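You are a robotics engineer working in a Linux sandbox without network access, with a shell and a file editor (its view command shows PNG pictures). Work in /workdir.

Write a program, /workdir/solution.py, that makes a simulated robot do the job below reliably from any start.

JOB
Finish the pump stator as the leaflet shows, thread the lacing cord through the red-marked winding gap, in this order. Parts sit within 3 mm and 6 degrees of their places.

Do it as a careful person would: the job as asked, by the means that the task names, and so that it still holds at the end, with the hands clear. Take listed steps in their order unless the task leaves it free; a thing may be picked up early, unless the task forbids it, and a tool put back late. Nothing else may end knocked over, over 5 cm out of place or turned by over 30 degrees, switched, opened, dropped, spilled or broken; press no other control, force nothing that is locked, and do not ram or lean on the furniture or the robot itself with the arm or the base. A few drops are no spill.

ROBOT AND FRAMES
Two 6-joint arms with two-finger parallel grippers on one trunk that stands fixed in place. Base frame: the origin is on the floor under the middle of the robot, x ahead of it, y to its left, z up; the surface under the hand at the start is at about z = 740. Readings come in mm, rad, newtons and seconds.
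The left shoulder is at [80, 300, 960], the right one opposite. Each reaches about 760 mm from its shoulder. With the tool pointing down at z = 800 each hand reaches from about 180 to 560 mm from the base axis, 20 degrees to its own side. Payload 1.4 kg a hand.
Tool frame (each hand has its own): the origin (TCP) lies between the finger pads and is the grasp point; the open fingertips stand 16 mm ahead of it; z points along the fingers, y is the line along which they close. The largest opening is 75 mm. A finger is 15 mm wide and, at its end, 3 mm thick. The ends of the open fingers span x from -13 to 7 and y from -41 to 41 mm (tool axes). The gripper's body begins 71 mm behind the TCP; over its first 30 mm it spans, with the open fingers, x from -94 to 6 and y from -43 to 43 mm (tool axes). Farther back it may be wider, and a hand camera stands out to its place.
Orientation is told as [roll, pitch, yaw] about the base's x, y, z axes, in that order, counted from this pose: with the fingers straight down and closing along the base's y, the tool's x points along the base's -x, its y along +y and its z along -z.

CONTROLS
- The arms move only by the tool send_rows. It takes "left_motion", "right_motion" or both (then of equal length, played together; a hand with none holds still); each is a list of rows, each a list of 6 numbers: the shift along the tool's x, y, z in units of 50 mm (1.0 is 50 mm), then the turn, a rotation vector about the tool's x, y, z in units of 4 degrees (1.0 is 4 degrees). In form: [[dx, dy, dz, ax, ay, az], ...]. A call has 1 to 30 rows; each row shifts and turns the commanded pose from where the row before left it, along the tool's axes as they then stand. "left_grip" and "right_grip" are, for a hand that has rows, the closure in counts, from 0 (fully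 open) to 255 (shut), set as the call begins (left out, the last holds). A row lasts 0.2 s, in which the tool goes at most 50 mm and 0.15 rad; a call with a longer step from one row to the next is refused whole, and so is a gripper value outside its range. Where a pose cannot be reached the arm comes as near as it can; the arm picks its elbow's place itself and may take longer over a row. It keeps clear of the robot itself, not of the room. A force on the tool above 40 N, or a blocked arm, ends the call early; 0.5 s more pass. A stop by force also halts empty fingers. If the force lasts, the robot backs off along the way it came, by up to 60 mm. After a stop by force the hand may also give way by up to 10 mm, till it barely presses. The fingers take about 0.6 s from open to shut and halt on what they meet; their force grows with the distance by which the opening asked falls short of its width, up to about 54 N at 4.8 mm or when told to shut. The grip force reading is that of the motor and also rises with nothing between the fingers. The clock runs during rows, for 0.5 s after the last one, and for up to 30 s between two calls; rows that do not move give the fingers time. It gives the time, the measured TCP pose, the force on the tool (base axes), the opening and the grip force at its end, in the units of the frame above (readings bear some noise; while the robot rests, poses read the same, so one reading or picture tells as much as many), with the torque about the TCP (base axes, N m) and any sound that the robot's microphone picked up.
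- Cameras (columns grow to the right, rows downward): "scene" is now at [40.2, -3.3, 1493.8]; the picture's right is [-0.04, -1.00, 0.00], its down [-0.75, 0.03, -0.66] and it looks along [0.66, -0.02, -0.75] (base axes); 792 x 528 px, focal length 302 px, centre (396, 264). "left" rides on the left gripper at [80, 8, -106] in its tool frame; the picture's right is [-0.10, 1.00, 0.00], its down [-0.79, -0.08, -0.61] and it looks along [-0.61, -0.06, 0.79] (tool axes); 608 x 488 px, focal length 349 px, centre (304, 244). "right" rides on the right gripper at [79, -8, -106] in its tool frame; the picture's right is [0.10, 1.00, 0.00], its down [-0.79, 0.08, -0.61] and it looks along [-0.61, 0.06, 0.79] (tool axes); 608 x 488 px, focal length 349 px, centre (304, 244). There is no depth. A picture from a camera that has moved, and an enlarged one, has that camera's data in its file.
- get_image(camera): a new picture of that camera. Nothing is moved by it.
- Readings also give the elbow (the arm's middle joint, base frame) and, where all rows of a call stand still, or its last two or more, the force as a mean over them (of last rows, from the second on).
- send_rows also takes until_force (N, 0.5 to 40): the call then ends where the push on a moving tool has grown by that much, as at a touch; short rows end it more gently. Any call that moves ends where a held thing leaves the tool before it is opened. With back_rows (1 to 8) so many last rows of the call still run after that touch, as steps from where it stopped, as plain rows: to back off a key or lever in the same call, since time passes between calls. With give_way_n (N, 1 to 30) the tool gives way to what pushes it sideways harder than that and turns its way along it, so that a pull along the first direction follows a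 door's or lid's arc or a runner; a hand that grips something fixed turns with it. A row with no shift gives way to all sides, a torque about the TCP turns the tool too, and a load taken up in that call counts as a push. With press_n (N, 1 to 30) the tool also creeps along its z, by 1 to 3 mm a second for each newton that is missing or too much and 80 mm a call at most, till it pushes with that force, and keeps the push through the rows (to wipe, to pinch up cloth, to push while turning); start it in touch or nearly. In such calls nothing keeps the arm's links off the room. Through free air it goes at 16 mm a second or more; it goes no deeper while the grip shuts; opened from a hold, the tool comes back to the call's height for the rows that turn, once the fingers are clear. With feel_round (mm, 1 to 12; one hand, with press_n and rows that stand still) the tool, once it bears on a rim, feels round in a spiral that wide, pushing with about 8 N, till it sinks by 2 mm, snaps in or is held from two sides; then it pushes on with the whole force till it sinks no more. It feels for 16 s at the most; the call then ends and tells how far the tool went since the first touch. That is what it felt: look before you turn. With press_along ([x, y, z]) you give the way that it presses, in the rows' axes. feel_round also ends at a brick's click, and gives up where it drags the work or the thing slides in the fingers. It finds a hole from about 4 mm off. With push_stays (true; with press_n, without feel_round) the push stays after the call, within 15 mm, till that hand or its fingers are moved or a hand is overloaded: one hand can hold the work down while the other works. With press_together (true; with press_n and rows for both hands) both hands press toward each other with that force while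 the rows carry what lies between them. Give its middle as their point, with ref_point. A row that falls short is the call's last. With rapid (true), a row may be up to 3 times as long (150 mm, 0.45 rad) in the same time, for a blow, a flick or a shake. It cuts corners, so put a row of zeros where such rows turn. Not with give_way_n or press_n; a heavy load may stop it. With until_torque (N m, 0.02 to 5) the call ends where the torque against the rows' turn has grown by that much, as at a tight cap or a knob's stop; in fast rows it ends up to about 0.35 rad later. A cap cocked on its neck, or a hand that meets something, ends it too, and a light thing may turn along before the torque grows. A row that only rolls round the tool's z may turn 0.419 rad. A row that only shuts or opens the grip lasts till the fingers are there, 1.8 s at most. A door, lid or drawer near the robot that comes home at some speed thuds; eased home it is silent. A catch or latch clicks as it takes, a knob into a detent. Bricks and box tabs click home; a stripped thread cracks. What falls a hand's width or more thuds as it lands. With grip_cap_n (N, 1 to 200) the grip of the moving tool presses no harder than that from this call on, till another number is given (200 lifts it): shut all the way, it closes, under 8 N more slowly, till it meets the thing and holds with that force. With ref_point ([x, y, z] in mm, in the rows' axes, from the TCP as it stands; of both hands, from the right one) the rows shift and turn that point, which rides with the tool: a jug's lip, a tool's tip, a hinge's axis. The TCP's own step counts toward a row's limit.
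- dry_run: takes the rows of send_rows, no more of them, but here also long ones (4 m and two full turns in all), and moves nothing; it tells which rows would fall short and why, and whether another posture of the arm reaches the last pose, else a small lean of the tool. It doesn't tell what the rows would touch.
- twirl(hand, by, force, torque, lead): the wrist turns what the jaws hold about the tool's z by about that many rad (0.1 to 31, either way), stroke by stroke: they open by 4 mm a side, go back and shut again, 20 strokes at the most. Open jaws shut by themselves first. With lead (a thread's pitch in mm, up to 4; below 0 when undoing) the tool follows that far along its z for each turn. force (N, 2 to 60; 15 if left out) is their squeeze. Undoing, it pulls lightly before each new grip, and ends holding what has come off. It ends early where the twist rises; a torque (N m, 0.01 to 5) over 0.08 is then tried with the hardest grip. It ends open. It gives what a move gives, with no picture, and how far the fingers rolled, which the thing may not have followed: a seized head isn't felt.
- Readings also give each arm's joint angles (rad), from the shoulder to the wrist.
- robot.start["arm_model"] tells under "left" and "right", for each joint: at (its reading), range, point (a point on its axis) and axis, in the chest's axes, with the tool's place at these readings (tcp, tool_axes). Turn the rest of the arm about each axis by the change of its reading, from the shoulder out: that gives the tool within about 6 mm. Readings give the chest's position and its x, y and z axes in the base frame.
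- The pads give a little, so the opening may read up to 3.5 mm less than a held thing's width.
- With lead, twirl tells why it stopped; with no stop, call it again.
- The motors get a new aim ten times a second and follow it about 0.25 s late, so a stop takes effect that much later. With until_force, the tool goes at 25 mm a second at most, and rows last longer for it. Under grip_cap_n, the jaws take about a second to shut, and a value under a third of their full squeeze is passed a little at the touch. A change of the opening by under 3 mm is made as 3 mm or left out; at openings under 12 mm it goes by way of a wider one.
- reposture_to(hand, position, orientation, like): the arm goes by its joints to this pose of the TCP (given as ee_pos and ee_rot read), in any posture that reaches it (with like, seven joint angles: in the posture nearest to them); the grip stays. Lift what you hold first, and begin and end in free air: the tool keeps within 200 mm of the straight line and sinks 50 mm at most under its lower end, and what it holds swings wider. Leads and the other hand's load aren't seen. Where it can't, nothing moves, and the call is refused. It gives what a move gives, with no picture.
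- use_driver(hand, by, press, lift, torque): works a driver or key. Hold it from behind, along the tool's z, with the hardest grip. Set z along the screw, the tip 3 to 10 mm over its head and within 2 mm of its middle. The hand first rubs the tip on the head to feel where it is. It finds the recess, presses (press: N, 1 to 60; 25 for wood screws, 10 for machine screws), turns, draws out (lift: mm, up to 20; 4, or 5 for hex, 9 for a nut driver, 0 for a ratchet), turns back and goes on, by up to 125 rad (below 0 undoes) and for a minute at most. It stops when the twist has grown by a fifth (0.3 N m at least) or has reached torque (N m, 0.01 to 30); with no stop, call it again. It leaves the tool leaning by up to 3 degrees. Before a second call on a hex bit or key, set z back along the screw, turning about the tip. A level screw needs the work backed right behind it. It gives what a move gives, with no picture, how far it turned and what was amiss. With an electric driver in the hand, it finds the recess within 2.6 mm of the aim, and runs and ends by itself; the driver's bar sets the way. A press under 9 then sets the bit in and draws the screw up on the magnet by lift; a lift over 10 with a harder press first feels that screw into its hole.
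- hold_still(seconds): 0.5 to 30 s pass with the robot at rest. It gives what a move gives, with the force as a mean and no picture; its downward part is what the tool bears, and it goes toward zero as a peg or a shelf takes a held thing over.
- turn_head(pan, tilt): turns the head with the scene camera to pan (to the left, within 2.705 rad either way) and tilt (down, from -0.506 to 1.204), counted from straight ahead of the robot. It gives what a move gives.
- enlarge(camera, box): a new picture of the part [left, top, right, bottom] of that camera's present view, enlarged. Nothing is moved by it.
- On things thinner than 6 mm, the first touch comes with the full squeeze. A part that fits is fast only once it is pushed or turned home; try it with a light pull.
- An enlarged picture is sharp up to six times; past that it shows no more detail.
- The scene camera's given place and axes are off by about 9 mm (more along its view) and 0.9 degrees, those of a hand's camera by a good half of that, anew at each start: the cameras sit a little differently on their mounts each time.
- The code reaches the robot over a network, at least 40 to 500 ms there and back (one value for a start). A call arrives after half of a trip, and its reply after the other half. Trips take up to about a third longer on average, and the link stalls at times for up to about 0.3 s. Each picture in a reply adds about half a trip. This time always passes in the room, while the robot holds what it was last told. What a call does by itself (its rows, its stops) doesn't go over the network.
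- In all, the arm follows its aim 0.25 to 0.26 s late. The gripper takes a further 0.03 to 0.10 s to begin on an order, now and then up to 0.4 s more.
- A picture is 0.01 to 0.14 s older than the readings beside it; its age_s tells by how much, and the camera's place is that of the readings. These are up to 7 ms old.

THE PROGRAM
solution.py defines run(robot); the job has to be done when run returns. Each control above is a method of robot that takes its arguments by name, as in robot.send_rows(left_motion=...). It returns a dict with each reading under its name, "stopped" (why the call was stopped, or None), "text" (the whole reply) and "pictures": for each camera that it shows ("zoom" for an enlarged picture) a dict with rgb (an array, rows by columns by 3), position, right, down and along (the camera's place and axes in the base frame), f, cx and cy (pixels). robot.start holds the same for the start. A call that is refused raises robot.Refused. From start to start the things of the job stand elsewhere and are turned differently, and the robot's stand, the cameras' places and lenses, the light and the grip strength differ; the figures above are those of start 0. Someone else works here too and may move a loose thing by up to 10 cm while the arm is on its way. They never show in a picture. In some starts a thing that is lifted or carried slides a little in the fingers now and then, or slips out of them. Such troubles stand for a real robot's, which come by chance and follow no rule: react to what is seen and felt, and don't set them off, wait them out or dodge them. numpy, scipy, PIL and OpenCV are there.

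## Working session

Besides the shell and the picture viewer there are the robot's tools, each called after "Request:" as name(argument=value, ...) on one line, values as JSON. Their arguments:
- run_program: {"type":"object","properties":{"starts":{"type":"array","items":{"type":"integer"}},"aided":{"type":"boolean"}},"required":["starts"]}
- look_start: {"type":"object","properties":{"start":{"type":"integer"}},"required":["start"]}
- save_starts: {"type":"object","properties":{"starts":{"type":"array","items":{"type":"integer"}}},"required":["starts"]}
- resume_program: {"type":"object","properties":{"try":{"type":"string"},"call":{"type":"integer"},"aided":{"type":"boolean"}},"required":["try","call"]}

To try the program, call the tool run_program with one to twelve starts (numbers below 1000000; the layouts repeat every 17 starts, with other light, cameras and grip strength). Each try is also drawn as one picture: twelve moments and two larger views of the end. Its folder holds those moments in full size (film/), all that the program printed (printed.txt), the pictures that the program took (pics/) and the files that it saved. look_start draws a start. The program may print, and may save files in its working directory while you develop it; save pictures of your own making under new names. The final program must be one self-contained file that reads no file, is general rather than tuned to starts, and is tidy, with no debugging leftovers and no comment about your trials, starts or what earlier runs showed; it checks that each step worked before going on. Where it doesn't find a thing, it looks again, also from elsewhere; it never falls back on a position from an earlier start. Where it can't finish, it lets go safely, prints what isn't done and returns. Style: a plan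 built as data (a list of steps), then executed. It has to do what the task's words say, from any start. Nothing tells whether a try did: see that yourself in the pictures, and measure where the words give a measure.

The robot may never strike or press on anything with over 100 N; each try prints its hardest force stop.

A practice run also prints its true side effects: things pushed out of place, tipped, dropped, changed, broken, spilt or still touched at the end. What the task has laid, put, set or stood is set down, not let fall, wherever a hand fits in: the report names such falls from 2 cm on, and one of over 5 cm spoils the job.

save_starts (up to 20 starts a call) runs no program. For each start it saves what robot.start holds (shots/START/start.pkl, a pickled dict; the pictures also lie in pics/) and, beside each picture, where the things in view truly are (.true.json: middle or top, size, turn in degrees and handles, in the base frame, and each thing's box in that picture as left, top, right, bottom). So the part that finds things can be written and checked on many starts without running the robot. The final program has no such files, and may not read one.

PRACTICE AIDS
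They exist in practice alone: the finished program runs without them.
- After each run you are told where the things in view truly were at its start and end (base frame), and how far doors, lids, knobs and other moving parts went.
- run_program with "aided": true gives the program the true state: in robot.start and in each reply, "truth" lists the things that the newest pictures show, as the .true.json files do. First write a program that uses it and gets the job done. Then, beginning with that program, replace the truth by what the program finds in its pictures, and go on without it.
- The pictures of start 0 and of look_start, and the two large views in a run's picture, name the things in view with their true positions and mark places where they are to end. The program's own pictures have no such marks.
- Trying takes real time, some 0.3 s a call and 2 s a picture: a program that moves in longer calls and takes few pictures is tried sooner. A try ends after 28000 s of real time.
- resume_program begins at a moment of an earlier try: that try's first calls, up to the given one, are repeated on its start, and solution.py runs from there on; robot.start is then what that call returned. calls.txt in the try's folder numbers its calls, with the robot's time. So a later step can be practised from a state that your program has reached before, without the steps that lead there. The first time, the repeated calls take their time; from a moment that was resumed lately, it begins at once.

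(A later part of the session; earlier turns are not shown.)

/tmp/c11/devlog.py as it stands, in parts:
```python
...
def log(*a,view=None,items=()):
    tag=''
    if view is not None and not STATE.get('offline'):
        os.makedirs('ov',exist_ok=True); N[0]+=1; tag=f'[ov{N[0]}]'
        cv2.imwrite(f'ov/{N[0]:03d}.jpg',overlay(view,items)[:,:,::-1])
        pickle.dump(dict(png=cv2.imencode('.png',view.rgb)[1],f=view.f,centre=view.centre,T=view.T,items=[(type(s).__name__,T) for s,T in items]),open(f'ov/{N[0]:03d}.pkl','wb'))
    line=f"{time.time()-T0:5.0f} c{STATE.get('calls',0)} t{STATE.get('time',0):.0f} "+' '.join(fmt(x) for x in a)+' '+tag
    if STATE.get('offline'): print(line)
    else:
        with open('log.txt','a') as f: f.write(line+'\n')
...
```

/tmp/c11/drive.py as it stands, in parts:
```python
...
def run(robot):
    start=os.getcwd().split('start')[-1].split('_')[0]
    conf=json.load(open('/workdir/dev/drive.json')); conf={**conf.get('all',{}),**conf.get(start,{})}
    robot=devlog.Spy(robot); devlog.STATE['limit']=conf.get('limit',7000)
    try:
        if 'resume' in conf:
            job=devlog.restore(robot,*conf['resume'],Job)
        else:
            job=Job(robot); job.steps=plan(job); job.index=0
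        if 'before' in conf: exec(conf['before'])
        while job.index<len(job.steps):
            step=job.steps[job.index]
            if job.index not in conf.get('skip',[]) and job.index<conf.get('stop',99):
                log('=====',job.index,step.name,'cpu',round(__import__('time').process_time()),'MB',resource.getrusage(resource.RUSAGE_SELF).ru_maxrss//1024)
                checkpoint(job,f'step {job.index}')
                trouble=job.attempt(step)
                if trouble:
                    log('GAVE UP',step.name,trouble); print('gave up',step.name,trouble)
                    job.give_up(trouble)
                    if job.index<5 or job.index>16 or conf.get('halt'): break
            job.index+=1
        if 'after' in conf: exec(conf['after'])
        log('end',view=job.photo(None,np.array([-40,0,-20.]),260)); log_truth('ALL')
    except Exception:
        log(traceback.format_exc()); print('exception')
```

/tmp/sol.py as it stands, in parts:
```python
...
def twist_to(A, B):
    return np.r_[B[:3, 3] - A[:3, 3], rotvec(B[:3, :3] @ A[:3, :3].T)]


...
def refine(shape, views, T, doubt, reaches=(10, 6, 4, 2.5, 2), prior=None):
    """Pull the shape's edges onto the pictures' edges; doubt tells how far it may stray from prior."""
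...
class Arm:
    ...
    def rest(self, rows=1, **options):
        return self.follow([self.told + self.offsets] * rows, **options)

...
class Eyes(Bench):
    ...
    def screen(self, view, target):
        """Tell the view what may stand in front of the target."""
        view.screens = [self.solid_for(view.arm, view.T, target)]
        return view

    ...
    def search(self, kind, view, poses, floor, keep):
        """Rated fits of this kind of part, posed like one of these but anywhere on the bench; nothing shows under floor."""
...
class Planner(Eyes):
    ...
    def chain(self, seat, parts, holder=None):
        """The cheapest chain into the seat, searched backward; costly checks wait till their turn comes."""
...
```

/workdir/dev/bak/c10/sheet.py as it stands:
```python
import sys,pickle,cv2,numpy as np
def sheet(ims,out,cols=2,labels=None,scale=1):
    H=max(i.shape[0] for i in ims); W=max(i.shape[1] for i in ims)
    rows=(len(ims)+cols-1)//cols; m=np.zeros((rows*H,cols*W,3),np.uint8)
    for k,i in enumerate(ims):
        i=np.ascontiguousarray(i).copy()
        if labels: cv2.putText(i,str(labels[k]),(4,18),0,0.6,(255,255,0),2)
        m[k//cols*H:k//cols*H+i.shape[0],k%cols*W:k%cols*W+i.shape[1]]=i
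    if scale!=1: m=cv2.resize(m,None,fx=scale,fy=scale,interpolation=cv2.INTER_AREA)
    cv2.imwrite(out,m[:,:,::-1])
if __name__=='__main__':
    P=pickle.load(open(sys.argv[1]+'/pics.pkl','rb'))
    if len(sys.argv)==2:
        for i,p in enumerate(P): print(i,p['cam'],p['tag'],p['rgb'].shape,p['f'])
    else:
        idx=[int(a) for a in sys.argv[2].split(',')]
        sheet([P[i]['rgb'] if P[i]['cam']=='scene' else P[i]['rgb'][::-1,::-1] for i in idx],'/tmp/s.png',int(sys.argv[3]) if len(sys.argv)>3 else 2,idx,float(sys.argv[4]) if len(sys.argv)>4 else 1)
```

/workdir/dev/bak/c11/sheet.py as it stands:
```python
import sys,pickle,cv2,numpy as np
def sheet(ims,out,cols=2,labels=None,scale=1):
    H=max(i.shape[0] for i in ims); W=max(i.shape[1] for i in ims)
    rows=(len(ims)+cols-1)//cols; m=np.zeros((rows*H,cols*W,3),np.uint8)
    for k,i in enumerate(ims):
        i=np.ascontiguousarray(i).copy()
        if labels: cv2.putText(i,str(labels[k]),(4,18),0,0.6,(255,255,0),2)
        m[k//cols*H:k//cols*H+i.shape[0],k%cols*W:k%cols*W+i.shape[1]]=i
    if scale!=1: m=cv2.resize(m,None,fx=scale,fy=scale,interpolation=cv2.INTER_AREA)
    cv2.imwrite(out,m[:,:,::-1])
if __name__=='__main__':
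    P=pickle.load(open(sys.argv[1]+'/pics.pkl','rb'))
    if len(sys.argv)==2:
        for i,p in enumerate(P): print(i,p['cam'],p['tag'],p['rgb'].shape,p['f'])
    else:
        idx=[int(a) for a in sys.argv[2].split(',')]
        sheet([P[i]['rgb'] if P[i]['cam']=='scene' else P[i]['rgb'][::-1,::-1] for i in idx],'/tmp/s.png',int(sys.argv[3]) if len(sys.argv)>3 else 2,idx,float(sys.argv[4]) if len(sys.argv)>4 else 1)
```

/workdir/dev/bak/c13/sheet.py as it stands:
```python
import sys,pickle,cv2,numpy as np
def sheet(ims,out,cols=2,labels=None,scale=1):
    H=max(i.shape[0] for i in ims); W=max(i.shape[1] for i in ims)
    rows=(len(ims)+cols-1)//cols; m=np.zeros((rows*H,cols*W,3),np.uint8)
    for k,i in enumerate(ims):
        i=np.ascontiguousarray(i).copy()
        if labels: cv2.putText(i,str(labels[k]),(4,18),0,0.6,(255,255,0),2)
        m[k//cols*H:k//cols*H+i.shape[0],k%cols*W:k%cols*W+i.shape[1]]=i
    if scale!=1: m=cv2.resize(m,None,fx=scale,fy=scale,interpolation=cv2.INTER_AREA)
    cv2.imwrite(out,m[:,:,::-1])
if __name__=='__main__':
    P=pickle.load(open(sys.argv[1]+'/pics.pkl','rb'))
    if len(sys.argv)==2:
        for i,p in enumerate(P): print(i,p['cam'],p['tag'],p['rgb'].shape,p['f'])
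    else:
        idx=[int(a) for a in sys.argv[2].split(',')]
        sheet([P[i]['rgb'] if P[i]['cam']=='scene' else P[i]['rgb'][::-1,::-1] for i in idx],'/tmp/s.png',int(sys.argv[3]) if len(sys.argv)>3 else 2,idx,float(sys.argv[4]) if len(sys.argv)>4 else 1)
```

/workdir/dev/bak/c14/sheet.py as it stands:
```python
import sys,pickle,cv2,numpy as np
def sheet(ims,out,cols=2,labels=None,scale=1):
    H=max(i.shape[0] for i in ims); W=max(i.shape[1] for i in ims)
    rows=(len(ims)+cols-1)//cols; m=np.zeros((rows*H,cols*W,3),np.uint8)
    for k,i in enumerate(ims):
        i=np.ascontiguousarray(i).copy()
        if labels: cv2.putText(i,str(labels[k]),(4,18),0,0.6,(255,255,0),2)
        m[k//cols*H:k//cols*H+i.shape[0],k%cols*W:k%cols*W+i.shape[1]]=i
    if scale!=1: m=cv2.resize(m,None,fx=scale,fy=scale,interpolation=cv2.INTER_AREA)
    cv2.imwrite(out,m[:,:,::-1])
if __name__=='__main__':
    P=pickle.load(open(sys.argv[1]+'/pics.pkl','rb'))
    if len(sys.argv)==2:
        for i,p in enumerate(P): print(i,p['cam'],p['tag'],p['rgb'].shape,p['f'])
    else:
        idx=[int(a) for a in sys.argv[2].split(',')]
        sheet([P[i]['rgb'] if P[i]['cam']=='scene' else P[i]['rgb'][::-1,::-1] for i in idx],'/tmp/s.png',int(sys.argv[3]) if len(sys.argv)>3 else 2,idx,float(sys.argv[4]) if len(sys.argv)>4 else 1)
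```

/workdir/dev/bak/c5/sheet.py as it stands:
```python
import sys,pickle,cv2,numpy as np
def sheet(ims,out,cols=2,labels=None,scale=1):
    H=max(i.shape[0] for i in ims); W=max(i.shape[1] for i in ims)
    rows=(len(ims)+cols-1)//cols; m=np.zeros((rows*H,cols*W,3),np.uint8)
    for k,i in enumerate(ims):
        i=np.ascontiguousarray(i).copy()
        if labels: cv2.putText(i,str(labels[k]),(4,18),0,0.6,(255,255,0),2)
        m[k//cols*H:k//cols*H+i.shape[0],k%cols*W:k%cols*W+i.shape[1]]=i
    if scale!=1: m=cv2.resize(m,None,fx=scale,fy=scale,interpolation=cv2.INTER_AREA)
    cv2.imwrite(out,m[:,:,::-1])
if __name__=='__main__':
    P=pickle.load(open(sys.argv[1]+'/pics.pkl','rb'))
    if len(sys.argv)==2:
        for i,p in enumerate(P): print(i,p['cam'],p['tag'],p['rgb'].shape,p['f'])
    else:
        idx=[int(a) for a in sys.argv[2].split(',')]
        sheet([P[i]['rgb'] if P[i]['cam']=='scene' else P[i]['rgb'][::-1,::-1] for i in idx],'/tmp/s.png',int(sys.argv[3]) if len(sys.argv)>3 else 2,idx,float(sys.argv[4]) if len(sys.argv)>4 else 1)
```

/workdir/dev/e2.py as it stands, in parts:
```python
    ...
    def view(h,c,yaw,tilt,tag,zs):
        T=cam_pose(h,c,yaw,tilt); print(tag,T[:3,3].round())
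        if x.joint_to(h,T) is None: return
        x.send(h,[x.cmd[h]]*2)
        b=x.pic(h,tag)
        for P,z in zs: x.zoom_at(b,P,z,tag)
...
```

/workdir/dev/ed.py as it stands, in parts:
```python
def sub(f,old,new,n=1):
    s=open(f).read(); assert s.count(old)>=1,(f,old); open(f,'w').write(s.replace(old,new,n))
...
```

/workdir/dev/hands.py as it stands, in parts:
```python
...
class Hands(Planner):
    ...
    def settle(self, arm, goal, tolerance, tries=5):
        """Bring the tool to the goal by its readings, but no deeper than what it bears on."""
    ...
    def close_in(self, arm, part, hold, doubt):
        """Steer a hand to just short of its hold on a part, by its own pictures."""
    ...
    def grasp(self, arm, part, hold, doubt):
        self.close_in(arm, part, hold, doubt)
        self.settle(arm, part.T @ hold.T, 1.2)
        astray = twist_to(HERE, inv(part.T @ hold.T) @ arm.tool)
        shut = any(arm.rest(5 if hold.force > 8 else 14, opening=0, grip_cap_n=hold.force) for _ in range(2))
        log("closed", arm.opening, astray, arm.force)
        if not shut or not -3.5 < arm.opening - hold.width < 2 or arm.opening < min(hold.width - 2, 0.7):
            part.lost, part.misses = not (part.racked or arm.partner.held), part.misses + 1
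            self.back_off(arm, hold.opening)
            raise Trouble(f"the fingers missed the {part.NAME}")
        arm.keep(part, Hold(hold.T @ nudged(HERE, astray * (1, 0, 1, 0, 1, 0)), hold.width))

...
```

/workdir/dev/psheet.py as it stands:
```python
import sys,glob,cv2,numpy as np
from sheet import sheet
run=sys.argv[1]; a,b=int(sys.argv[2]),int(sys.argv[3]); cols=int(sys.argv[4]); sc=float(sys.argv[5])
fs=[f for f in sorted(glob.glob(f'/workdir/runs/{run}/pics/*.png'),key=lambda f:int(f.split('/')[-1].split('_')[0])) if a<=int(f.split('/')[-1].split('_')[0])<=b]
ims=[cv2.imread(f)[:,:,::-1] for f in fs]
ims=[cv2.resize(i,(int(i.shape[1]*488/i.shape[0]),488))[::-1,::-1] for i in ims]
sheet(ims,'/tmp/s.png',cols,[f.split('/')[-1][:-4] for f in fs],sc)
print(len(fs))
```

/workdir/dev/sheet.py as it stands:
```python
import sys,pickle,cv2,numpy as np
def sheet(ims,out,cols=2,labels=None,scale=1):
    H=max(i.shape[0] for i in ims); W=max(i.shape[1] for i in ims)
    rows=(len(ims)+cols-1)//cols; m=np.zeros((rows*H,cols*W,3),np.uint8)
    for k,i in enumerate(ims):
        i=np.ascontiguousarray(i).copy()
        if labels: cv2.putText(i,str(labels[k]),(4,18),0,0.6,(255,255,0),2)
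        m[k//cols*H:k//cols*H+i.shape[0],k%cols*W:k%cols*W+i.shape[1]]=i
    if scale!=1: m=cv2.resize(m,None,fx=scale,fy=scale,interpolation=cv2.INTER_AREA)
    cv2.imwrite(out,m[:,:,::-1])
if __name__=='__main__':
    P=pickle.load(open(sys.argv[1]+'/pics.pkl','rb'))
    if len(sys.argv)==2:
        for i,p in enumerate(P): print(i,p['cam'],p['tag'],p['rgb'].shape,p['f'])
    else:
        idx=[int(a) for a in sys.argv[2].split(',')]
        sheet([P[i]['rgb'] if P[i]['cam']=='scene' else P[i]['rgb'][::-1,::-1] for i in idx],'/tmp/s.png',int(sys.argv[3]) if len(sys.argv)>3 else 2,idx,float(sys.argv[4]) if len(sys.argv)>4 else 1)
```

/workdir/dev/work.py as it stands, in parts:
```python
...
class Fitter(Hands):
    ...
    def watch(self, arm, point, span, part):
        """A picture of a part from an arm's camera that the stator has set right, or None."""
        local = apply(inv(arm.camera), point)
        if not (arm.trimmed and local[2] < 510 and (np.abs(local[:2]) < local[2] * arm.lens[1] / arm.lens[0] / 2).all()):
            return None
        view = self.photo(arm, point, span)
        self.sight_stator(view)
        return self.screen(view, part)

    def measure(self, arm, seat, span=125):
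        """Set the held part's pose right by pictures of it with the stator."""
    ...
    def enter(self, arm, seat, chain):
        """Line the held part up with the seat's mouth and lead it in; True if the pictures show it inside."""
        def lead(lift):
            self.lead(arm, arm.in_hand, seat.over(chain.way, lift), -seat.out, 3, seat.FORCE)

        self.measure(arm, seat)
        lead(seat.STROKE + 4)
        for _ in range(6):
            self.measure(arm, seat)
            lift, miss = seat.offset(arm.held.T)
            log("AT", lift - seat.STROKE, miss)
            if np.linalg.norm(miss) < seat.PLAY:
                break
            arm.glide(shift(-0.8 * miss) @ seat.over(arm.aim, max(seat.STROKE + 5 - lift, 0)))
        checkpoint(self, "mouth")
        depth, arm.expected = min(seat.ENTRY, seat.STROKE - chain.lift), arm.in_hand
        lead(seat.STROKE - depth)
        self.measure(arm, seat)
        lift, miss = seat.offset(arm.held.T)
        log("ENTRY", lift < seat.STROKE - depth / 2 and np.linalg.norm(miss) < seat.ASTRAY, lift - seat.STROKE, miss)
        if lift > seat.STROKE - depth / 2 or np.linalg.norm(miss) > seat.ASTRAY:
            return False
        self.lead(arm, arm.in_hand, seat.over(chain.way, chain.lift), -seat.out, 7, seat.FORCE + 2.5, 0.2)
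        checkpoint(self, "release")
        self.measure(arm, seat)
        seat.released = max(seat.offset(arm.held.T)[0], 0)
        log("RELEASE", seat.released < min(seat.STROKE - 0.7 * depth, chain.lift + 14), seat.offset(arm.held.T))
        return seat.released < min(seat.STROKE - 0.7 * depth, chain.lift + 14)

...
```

```bash
cd /workdir; grep "settle\|  lead\|closed\| AT " runs/044_start173/log.txt | cut -c1-120; cat > /tmp/st.py <<'E'
import glob,re,collections,numpy as np
out=collections.defaultdict(list)
for f in sorted(glob.glob('/workdir/runs/0[234]*/log.txt')):
    if int(f.split('/')[3][:3])<26: continue
    seq=[];first=False
    for l in open(f):
        if ' look ' in l: seq=[]
        m=re.search(r'settle \[(.*?)\]',l)
        if m: seq.append(np.array(m[1].split(),float))
        if ' closed ' in l: first=True; s=list(seq)
        m=re.search(r' held ([a-z ]+) ([\d.]+) (\d+) \[(.*?)\]',l)
        if m and first:
            first=False; t=np.array(m[4].split(),float); out[m[1].split()[-1]].append((abs(t[2]),t[2],float(m[2]),[round(float(a[2]),1) for a in s],f.split('/')[3]))
for k,v in out.items():
    print(k,len(v),np.percentile([a[1] for a in v],[0,5,25,50,75,95,100]).round(1),collections.Counter(len(a[3]) for a in v))
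    for a in sorted(v,reverse=True)[:5]: print('    ',*a[1:])
    for a in sorted(v,key=lambda a:a[2])[:3]: print('  low ',*a[1:])
E
python3 /tmp/st.py
```

```text
   90 c36 t116   settle [ 2.04  0.06 -1.94] [-3.89 -4.67  0.58] 
   92 c38 t119   settle [ 0.66 -1.44 -3.4 ] [-4.11 -4.73  1.  ] 
   92 c39 t120   settle [ 0.18 -1.21 -1.75] [0.34 1.21 0.66] 
   93 c40 t122   settle [0.85 0.98 3.17] [ 1.45  2.32 -0.15] 
   94 c41 t124   settle [-0.33 -0.3   0.47] [-2.73 -3.26 -0.04] 
   96 c42 t126 closed 7.80 [ 0.22  0.3   0.53 -0.08 -0.08  0.13] [1.4  1.76 0.04] 
  111 c46 t137   lead 32.58 [-5.54  0.28  0.  ] lag [ 0.22 -1.37 -3.19] [-1.67 -0.74 -0.08] 
  114 c47 t141   lead 14.49 [-1.57  1.66  0.  ] lag [0.35 0.07 0.85] [-0.38 -0.33 -0.01] 
  115 c48 t142   lead 8.28 [-1.73  1.47  0.  ] lag [-0.77  0.87 -0.19] [2.82 0.6  0.73] 
  117 c49 t143   lead 1.87 [-0.19  0.33  0.  ] lag [-0.38  0.63  2.08] [3.78 1.36 0.73] 
  118 c50 t145   lead 2.10 [-0.58  0.14  0.  ] lag [-0.78  0.63 -0.01] [0.73 0.4  0.26] 
  120 c51 t146   lead -2.25 [0.57 0.27 0.  ] lag [-0.12  0.8   2.22] [4.19 1.62 0.51] 
  121 c52 t146   lead 4.78 [3.18 0.29 0.  ] lag [-0.13  0.8   2.22] [4.19 1.62 0.51] 
  124 c53 t149   lead 6.10 [ 1.54 -0.76  0.  ] lag [ 0.53  0.1  -1.55] [-0.3  -0.38  0.29] 
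  125 c54 t150   lead 5.10 [ 0.64 -1.05  0.  ] lag [ 0.55 -0.64 -3.55] [-0.38 -0.68  0.81] 
  127 c55 t152   lead 3.11 [ 0.33 -0.52  0.  ] lag [ 0.64 -0.75 -4.1 ] [-0.39 -0.41  0.74] 
  128 c56 t153   lead 1.52 [-0.66 -0.61  0.  ] lag [-0.05 -1.15 -5.01] [ 0.31 -0.14  0.61] 
  129 c57 t155   lead -2.90 [-0.05 -0.19  0.  ] lag [ 0.07 -1.1  -2.13] [3.29 1.16 0.75] 
  131 c58 t155 AT 1.45 [-0.74  0.99  0.  ] 
  135 c60 t157 AT 0.68 [-1.16  0.63  0.  ] 
  139 c62 t160 AT 4.34 [-0.57  1.01  0.  ] 
  143 c64 t163 AT 4.79 [-0.74  0.57  0.  ] 
  143 c64 t163   lead 12.79 [ 0.74 -0.57  0.  ] lag [ 1.41 -1.6   2.64] [-2.39 -0.6  -1.21] 
  145 c65 t166   lead 14.08 [-0.32 -1.16  0.  ] lag [ 1.09 -2.43 -1.62] [-0.94 -0.1   0.86] 
  147 c66 t167   lead 11.48 [-0.62 -0.12  0.  ] lag [ 0.6  -2.09 -2.02] [1.34 0.91 0.95] 
  148 c67 t168   lead 7.43 [-0.28  0.56  0.  ] lag [ 0.42 -1.54 -0.99] [0.92 0.55 0.41] 
  150 c68 t170   lead 5.58 [-0.59 -0.08  0.  ] lag [ 0.09 -1.79 -2.12] [-0.53 -0.31  0.49] 
  151 c69 t171   lead 2.79 [-1.15 -0.19  0.  ] lag [-0.5  -1.8  -2.08] [2.94 0.9  0.51] 
  153 c70 t173   lead 0.88 [-1.41  0.01  0.  ] lag [-1.49 -1.69 -2.66] [2.1  1.18 0.68] 
  154 c71 t173   lead 13.46 [-0.45 -0.82  0.  ] lag [-1.49 -1.69 -2.67] [2.1  1.18 0.68] 
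  157 c72 t175   lead 8.62 [-0.08 -1.09  0.  ] lag [-1.03 -2.02 -4.53] [0.95 0.15 0.79] 
  158 c73 t177   lead 6.17 [-0.09 -0.71  0.  ] lag [-0.92 -1.81 -6.37] [3.25 1.52 0.68] 
  160 c74 t178   lead 2.52 [-0.16 -0.85  0.  ] lag [-1.15 -2.13 -5.83] [-0.28 -0.01  0.71] 
  161 c75 t180   lead 0.22 [-0.15 -0.83  0.  ] lag [-1.17 -2.29 -6.03] [0.1  0.38 1.07] 
separator 54 [-1.8 -1.1 -0.1  0.   0.4  0.9  1.3] Counter({2: 34, 3: 13, 4: 3, 1: 2, 5: 2})
     -1.83 0.71 [-3.5, 1.2] 032_start164
     -1.7 0.97 [1.7, 0.9] 032_start167
     1.29 0.98 [-2.3, 0.1] 032_start166
     -1.18 0.94 [3.4, 1.2] 032_start164
     -1.07 0.9 [0.3, 0.4] 032_start162
  low  0.96 0.11 [-4.1, -1.6, -0.7] 032_start169
  low  -0.74 0.27 [-2.8, -0.9] 032_start171
  low  0.17 0.3 [5.1, 1.2] 032_start161
wedge 81 [-1.  -0.8  0.   0.2  0.4  0.9  1.4] Counter({2: 45, 1: 13, 3: 13, 4: 6, 5: 4})
     1.41 0.97 [-4.6, -0.4] 032_start162
     1.35 1.0 [-1.1, -1.1, -1.5, -1.3] 032_start163
     1.32 0.99 [-0.2] 032_start170
     0.98 1.0 [-3.7, -2.5, 0.6] 032_start172
     -0.96 1.0 [-2.1, 0.2] 032_start170
  low  0.0 0.73 [-3.1, -0.9] 032_start171
  low  -0.76 0.83 [-2.0, 0.3] 032_start165
  low  0.04 0.92 [0.6] 032_start170
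sleeve 37 [-1.1 -0.6 -0.3 -0.   0.1  1.   1.6] Counter({2: 19, 3: 10, 1: 4, 5: 3, 4: 1})
     1.62 0.81 [-5.4, -2.2, -0.7] 032_start169
     1.09 1.0 [-2.6, 0.3] 032_start164
     -1.09 0.77 [-2.0, 0.7, 0.8] 032_start170
     1.0 0.73 [-2.0, -1.4, -0.8] 032_start172
     0.92 0.72 [0.2, -0.9] 032_start166
  low  -0.82 0.11 [-1.6, -1.0] 032_start162
  low  0.05 0.69 [-1.3, -0.4] 032_start164
  low  -0.05 0.71 [-3.0, -1.1] 032_start161
bodkin 23 [-0.2 -0.1 -0.1 -0.   0.   0.2  0.2] Counter({2: 12, 3: 5, 4: 3, 5: 2, 1: 1})
     0.17 0.75 [-2.9, 0.5] 041_start169
     0.17 0.62 [-2.7, -0.7] 032_start169
     -0.16 0.57 [-4.2, -1.4] 032_start171
     -0.15 0.87 [-1.3, -1.2, -0.6] 032_start164
     -0.14 0.53 [-1.9, -0.0] 032_start166
  low  0.02 0.4 [-1.3] 042_start237
  low  0.0 0.41 [-3.9, -3.9, -3.8, -3.6, -3.6] 041_start169
  low  -0.0 0.43 [-3.9, 1.0, 1.3, 1.2] 032_start163
```

```bash
cd /workdir/dev; ls ../runs/043_start182/film; cat > ends.py <<'E'
import sys,glob,cv2,numpy as np
from sheet import sheet
ims=[];lab=[]
for d in sorted(glob.glob(f'/workdir/runs/{sys.argv[1]}_start*')):
    im=cv2.imread(d+'/film.png')[:,:,::-1]
    f=sorted(glob.glob(d+'/film/*.png')+glob.glob(d+'/film/*.jpg'))[int(sys.argv[2]) if len(sys.argv)>2 else -1]
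    im=cv2.imread(f)[:,:,::-1]; h,w=im.shape[:2]
    ims.append(cv2.resize(im[int(.22*h):int(.62*h),int(.3*w):int(.66*w)],(440,326),interpolation=cv2.INTER_CUBIC)); lab.append(d.split('start')[-1])
sheet(ims,'/tmp/s.png',4,lab); print(f,h,w)
E
./py ends.py 043
```

```text
00_0s.png
01_40s.png
02_91s.png
03_166s.png
04_251s.png
05_356s.png
06_490s.png
07_680s.png
08_884s.png
09_1094s.png
10_1283s.png
11_1484s.png
/workdir/runs/043_start185/film/11_1223s.png 400 640
```

View /tmp/s.png

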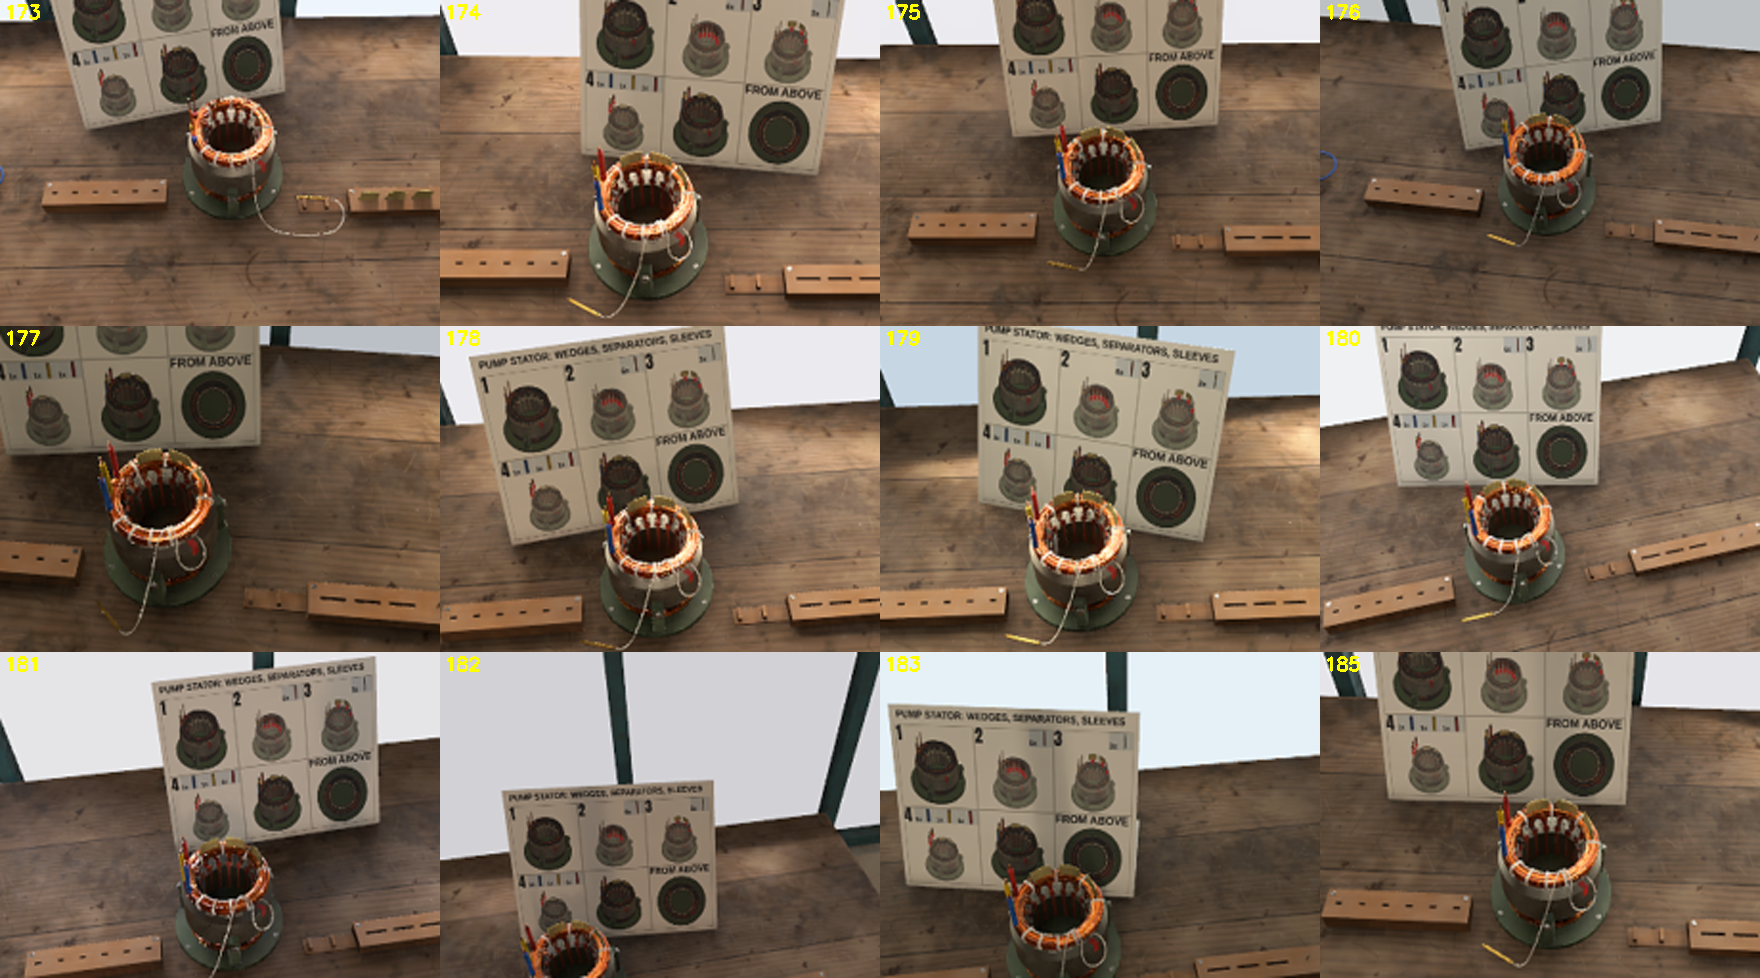

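```bash
cd /workdir/dev; n=$(ls ../runs/043_start182/pics/*.png | sed 's/.*\///; s/_.*//' | sort -n | tail -16 | head -1); ./py psheet.py 043_start182 $((10#$n)) 9999 4 0.7; cat ed.py; cat lace.py
```

```text
16
def sub(f,old,new,n=1):
    s=open(f).read(); assert s.count(old)>=1,(f,old); open(f,'w').write(s.replace(old,new,n))
def cut(f,a,b,new):
    s=open(f).read(); i=s.index(a); j=s.index(b,i) if b else len(s); open(f,'w').write(s[:i]+new+s[j:])
from work import *

# ---------------------------------------------------------------- threading the cord


def bodkin_pose(tail, yaw, pitch):
    """The bodkin with its tail here, turned from the gap's line by yaw and its point raised by pitch."""
    return shift(tail) @ turn(Z, Stator.GAP + yaw) @ turn(Y, 90 + pitch) @ shift(-Z * Bodkin.LENGTH)


class Lacer(Fitter):
    PULL = 22.0
    PUSHER = shift(Gripper.BACK[1][-1], 0, Gripper.TIP) @ inv(tool_axes(0, 54))
    WIDE, NARROW = 18.0, 8.0

    def push_on(self, seat):
        """Close the fingers loosely round the cord, and push the bodkin in by its tail as far as the stack's rim lets them."""
        arm, part = seat.arm, seat.part
        start = shift(part.tail * (1, 1, 0) + 3 * seat.out + Z * 2) @ turn(Z, Stator.GAP + 180) @ inv(self.PUSHER)
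        if apart(arm.tool, start)[0] > 25:
            self.travel(arm, arm.joints_for(shift(Z * 20 + seat.out * 12) @ start), 16)
            self.sight_stator(self.photo(arm, part.tail, 150), 12)
        self.settle(arm, seat.over(start, 11), 2)
        self.lead(arm, HERE, start, -seat.out, 3, seat.FORCE)
        log("pinch", view=self.photo(arm.partner, part.tail, 120))
        arm.rest(4, opening=2.6)
        log("cord", arm.opening)
        goal = station(Stator.GAP, Stator.OUTSIDE - 3.5, 3) @ turn(Z, 180)
        self.lead(arm, self.PUSHER, goal, -seat.out, 4, seat.FORCE, 0.4)
        log("pushed", view=self.photo(arm.partner, part.centre, 120))
        arm.rest(4, opening=12)
        arm.glide(seat.over(arm.aim, 8), 5, 0)
        arm.glide(shift(Z * 35 + seat.out * 12) @ arm.aim, 8, 0)

    def bore_poses(self, seat):
        """The tool's poses in the bore, as near the gap as its fingers get when they are wide and when they are narrow."""
        arm = seat.arm
        for tilt in range(22, 48, 2):
            tools = [station(Stator.GAP, radius, -3) @ tool_axes(180, tilt) @ shift(-Gripper.FRONT, 0, -Gripper.TIP)
                     for radius in range(29, 8, -1)]
            poses = [next((tool for tool in tools if self.room_at(arm, tool, opening, seat.part) > gap), None)
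                     for opening, gap in ((self.WIDE, 1.2), (self.NARROW, -1.0))]
            if poses[0] is not None and arm.spare(poses[0]) > 8:
                log("bore", tilt, [apply(T, (7, 0, 16)) @ seat.out for T in poses], arm.spare(poses[0]))
                return poses
        raise Trouble("the bodkin's point can't be reached")

    def look_over(self, seat, tool):
        """From over the ring, find how far the bodkin still stands out of the gap; a point that is off its line is pushed back."""
        arm = seat.arm
        for _ in range(5):
            self.travel(arm, arm.joints_for(shift(Z * 55 + seat.out * 40) @ tool), self.WIDE)
            self.sight_stator(self.photo(arm, Z * 15 + seat.out * 25, 170), 12)
            self.examine(seat, [arm.partner] * 3)
            push = seat.remedy(seat.part)
            if not push:
                return seat.offset(seat.part.T)[0]
            self.nudge(seat, *push)
        raise Trouble("the bodkin's point stays off the gap's line")

    def take_point(self, seat, wide, narrow):
        """Grip the bodkin behind its taper, where it stands out into the bore."""
        arm, part = seat.arm, seat.part
        arm.glide(shift(Z * 52 + seat.out * 22) @ wide, pause=0)
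        self.settle(arm, shift(Z * 3) @ wide @ shift(-Z * 18), 2.5)
        self.sight_stator(self.photo(arm, Z * 15 + seat.out * 25, 150), 4)
        self.lead(arm, HERE, wide, wide[:3, 2], 4, seat.FORCE)
        arm.rest(3, opening=self.NARROW)
        arm.glide(narrow @ inv(arm.tool) @ arm.aim, 2)
        log("astride", twist_to(narrow, arm.tool), arm.force, view=self.photo(arm, part.centre, 100))
        arm.rest(4, opening=0)
        log("closed", arm.opening, twist_to(narrow, arm.tool), arm.force, view=self.photo(arm, part.centre, 100))
        if arm.opening < 1.2:
            arm.rest(3, opening=self.NARROW)
            arm.glide(shift(Z * 52 + seat.out * 22) @ wide, 8)
            return False
        part.T = shift(-Z * 5) @ seat.over(seat.T, seat.offset(part.T)[0])
        arm.keep(part, Hold(inv(part.T) @ arm.tool, arm.opening + 1.5))
        return True

    def change_ends(self, seat):
        """Bring the bodkin, let go in the gap, into the fingers by its point."""
        wide, narrow = self.bore_poses(seat)
        edge = apply(narrow, (Gripper.FRONT, 0, Gripper.TIP - 5)) @ seat.out
        tools = [seat.arm.tool, wide, shift(Z * 55 + seat.out * 40) @ wide]
        self.post(seat.arm, tools, apply(seat.T, seat.part.spine(*seat.part.SHOWN)), seat.part)
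        for attempt in range(6):
            self.push_on(seat)
            bite = edge - (Stator.OUTSIDE - Bodkin.LENGTH + self.look_over(seat, wide))
            log("bite", bite)
            checkpoint(self, "pushed")
            if bite > 11 - 2 * attempt:
                if self.take_point(seat, wide, narrow):
                    return
                self.look_over(seat, wide)
        raise Trouble("the fingers keep missing the bodkin's point")

    def pull(self, arm, goal):
        """Take the held bodkin to this pose, making up for what the arm trails by."""
        if not arm.held:
            raise Trouble("the bodkin has slipped from the fingers")
        if not arm.glide(shift(np.clip(arm.lag, -6, 6)) @ goal @ inv(arm.in_hand), 4.5, until_force=self.PULL):
            raise Trouble(f"the cord would not run: {arm.stopped}")
        arm.held.T = arm.tool @ arm.in_hand
        log("pulled", arm.held.tail, arm.force, arm.opening, view=self.photo(None, (arm.held.tail + (-50, -50, 0)) / 2, 260))
        log_truth("bodkin")

    def resting_way(self, arm):
        """The held bodkin's way down to a free spot, on the side away from the separators and past the gap if it can be."""
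        out, options = station(Stator.GAP)[:3, 0], []
        for angle, radius, yaw in itertools.product(range(150, 240, 10), range(110, 170, 10), range(-45, 76, 15)):
            tail = station(angle, radius, BENCH + 2)[:3, 3]
            way = np.array([bodkin_pose(tail + Z * height, yaw, pitch) for height, pitch in ((215, 20), (120, 14), (60, 8), (18, 4))])
            if arm.spare(way @ inv(arm.in_hand)).min() > 15:
                options.append((max(tail @ out, 45) + radius + abs(yaw) / 5, len(options), way))
        for _, _, way in sorted(options):
            if all(self.clearance(arm, joints) > 12 for joints in arm.joints_for(way @ inv(arm.in_hand))):
                return way
        raise Trouble("there is no place to lay the bodkin")

    def draw_out(self, seat):
        """Take the bodkin by its point and draw it into the bore, raising the point as the tail comes clear of the ring."""
        if not seat.part.seated:
            self.fit(seat)
        if not seat.arm.held:
            self.change_ends(seat)
        self.park(seat.arm.partner)
        for radius, height, pitch in ((58, 6, 5), (44, 8, 14), (26, 9, 24)):
            if seat.part.tail @ seat.out > radius:
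                self.pull(seat.arm, bodkin_pose(seat.out * radius + Z * height, 0, pitch))
        if seat.part.tail @ seat.out > Stator.BORE - 5:
            raise Trouble("the bodkin sticks in the gap")
        seat.part.seated = False

    def draw_through(self, seat):
        """Lift the bodkin out of the bore, and on till the cord's slack has come through the gap."""
        arm = seat.arm
        tops = [bodkin_pose(seat.out * radius + Z * 200, 0, pitch) for radius in (70, 35) for pitch in (30, 20, 40)]
        if seat.part.tail[2] < 40:
            self.pull(arm, bodkin_pose(seat.out * 26 + Z * 50, 0, 26))
        self.pull(arm, max(tops, key=lambda top: min(arm.spare(top @ inv(arm.in_hand)), 30)))
        checkpoint(self, "drawn")

    def lay_down(self, seat):
        arm = seat.arm
        if arm.held:
            for goal in self.resting_way(arm):
                self.pull(arm, goal)
            self.lead(arm, arm.in_hand, shift(-Z * 26) @ goal, -Z, 3)
            seat.part.T = shift(-Z * 18) @ goal
            self.back_off(arm, 20)
```

View /tmp/s.png

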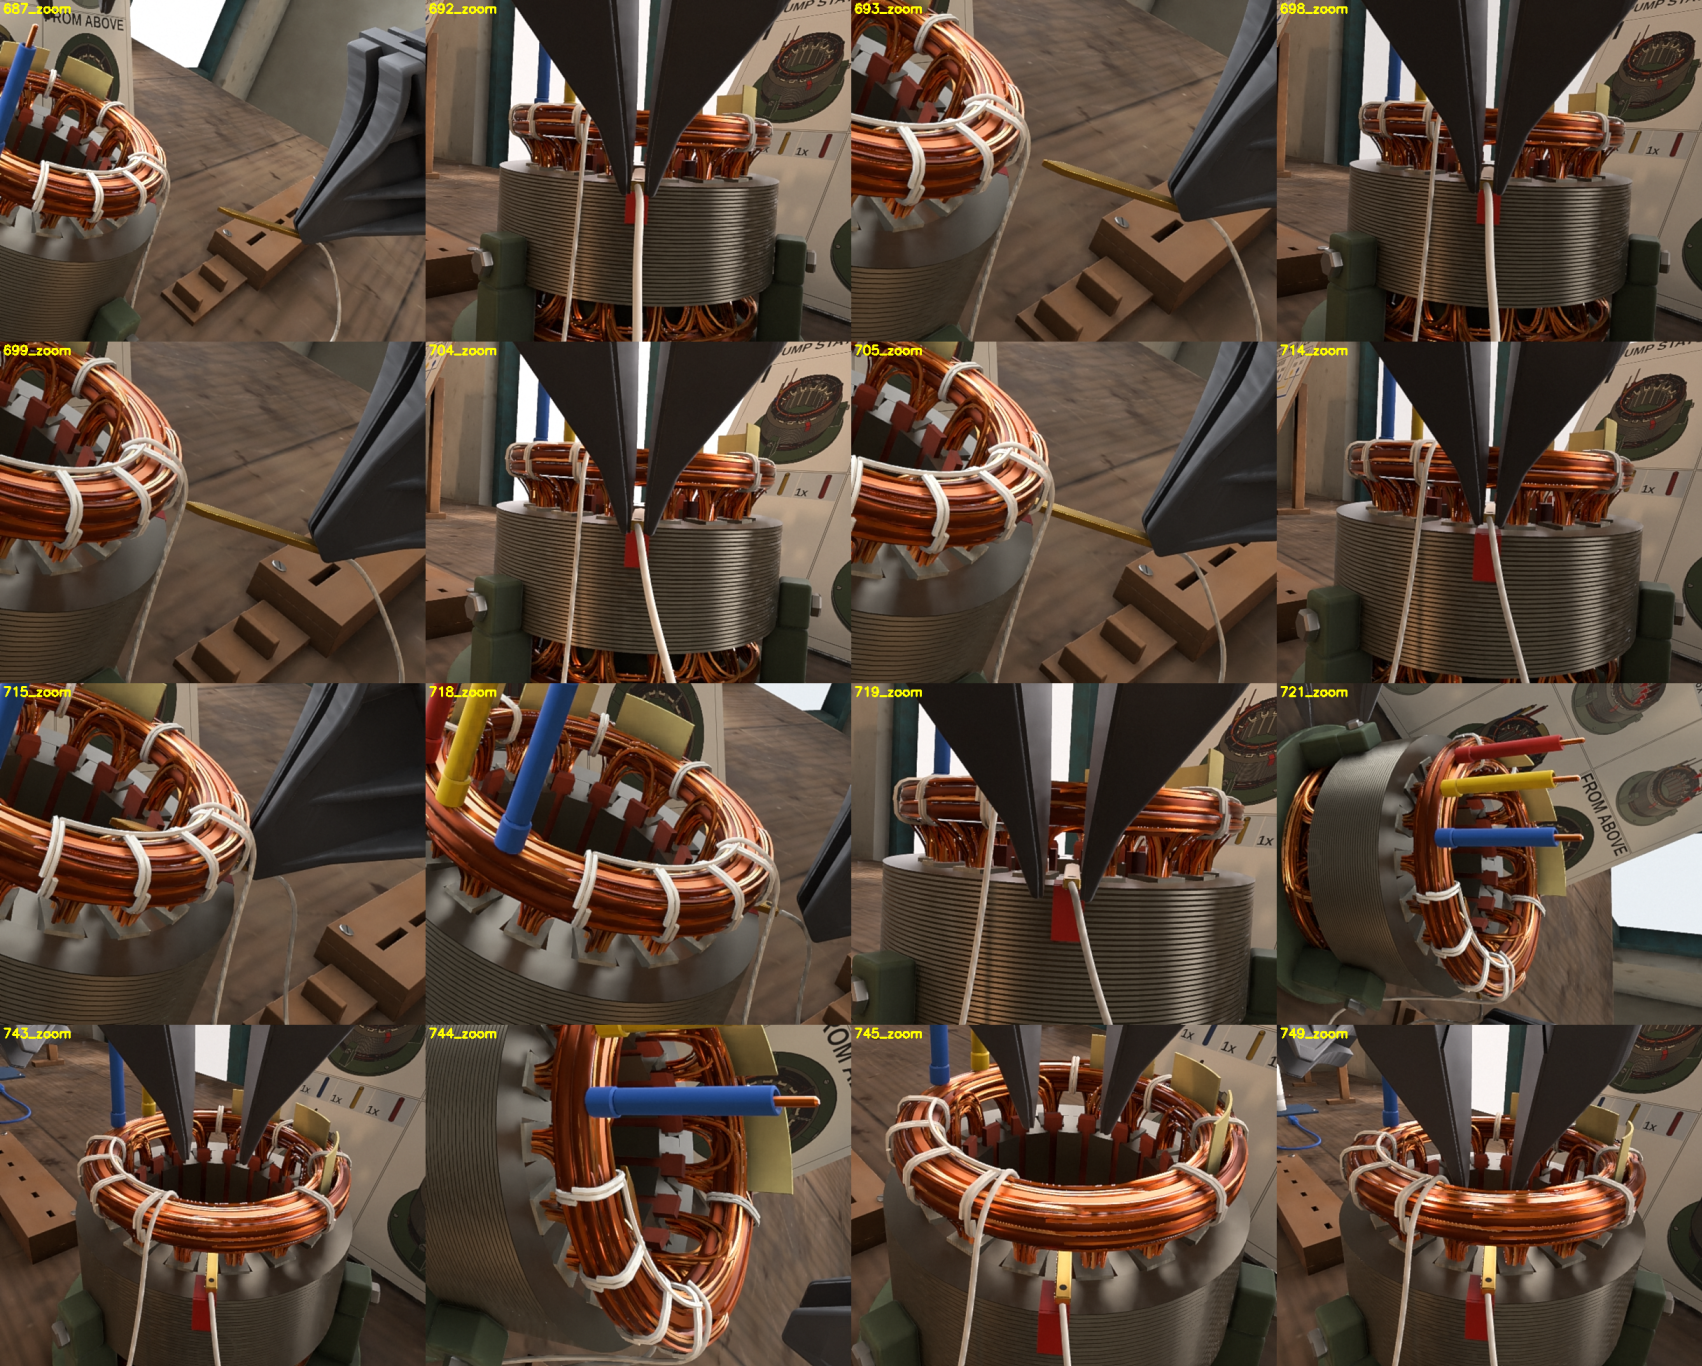

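```bash
cd /workdir; mkdir -p /tmp/keep; cp -r runs/043_start173/pics /tmp/keep/p173; find /tmp/keep/p173 -name '[1-9]*' -delete; rm -rf runs/0[0-4]*/pics; mkdir runs/043_start173/pics; cp /tmp/keep/p173/* runs/043_start173/pics/; du -sh .; df -h /tmp | tail -1; cd dev; cat > /tmp/e.py <<'E'
from ed import *
sub('hands.py','''        self.close_in(arm, part, hold, doubt)
        self.settle(arm, part.T @ hold.T, 1.2)
        astray = twist_to(HERE, inv(part.T @ hold.T) @ arm.tool)
        shut = any(arm.rest(5 if hold.force > 8 else 14, opening=0, grip_cap_n=hold.force) for _ in range(2))
''','''        """Shut the fingers on a part; the hands may still creep meanwhile, so the hold is read off afterward."""
        self.close_in(arm, part, hold, doubt)
        offered = inv(arm.partner.tool) @ part.T
        self.settle(arm, part.T @ hold.T, 1.2)
        log("closing", bool(arm.partner.held), twist_to(HERE, inv(part.T @ hold.T) @ arm.tool))
        shut = any(arm.rest(5 if hold.force > 8 else 14, opening=0, grip_cap_n=hold.force) for _ in range(2))
        astray = twist_to(HERE, inv((arm.partner.tool @ offered if arm.partner.held else part.T) @ hold.T) @ arm.tool)
''')
sub('hands.py','''        self.screen(view, part)
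        fit = refine(''','''        self.screen(view, part)
        log_held(self, arm, view, may_have_slid)
        fit = refine(''')
sub('work.py','min(seat.STROKE - 0.7 * depth, chain.lift + 14)','min(seat.STROKE - 0.7 * depth, seat.DROP + 4)',2)
open('devlog.py','a').write('''
def log_held(b,arm,view,may):
    """keep what fit_held needs, for tests"""
    if STATE.get('offline') or not STATE.get('held'): return
    holders=[b]+b.arms; robot=b.robot; kept={k:getattr(b,k) for k in ('stances','meetings','finger_gaps')}
    for h in holders: h.robot=None
    for k in kept: setattr(b,k,{})
    try:
        os.makedirs('held',exist_ok=True)
        pickle.dump(dict(job=b,arm=arm,may=may,png=cv2.imencode('.png',view.rgb)[1],f=view.f,centre=view.centre,T=view.T,ov=N[0]+1,caller=__import__('sys')._getframe(2).f_code.co_name),open(f"held/{STATE['calls']:04d}.pkl",'wb'))
    finally:
        for h in holders: h.robot=robot
        for k in kept: setattr(b,k,kept[k])
builtins.log_held=log_held
''')
sub('drive.py',"devlog.STATE['limit']=conf.get('limit',7000)","devlog.STATE['limit']=conf.get('limit',7000); devlog.STATE['held']=conf.get('held'); devlog.STATE['light']=conf.get('light')")
sub('devlog.py',"        pickle.dump(dict(png=cv2.imencode('.png',view.rgb)[1],f=view.f,centre=view.centre,T=view.T,items","        if not STATE.get('light'): pickle.dump(dict(png=cv2.imencode('.png',view.rgb)[1],f=view.f,centre=view.centre,T=view.T,items")
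E
./py /tmp/e.py; grep -n "log_truth\|checkpoint" build.py; printf "import sys\nsys.path.insert(0,'/workdir/dev')\nfrom drive import run\n" > ../solution.py; echo '{"all":{"limit":9000,"held":1,"light":1}}' > drive.json
```

```text
720M	.
/dev/vda        252G  2.3G   79G   3% /
4:DEV={'log','log_truth','checkpoint'}
```

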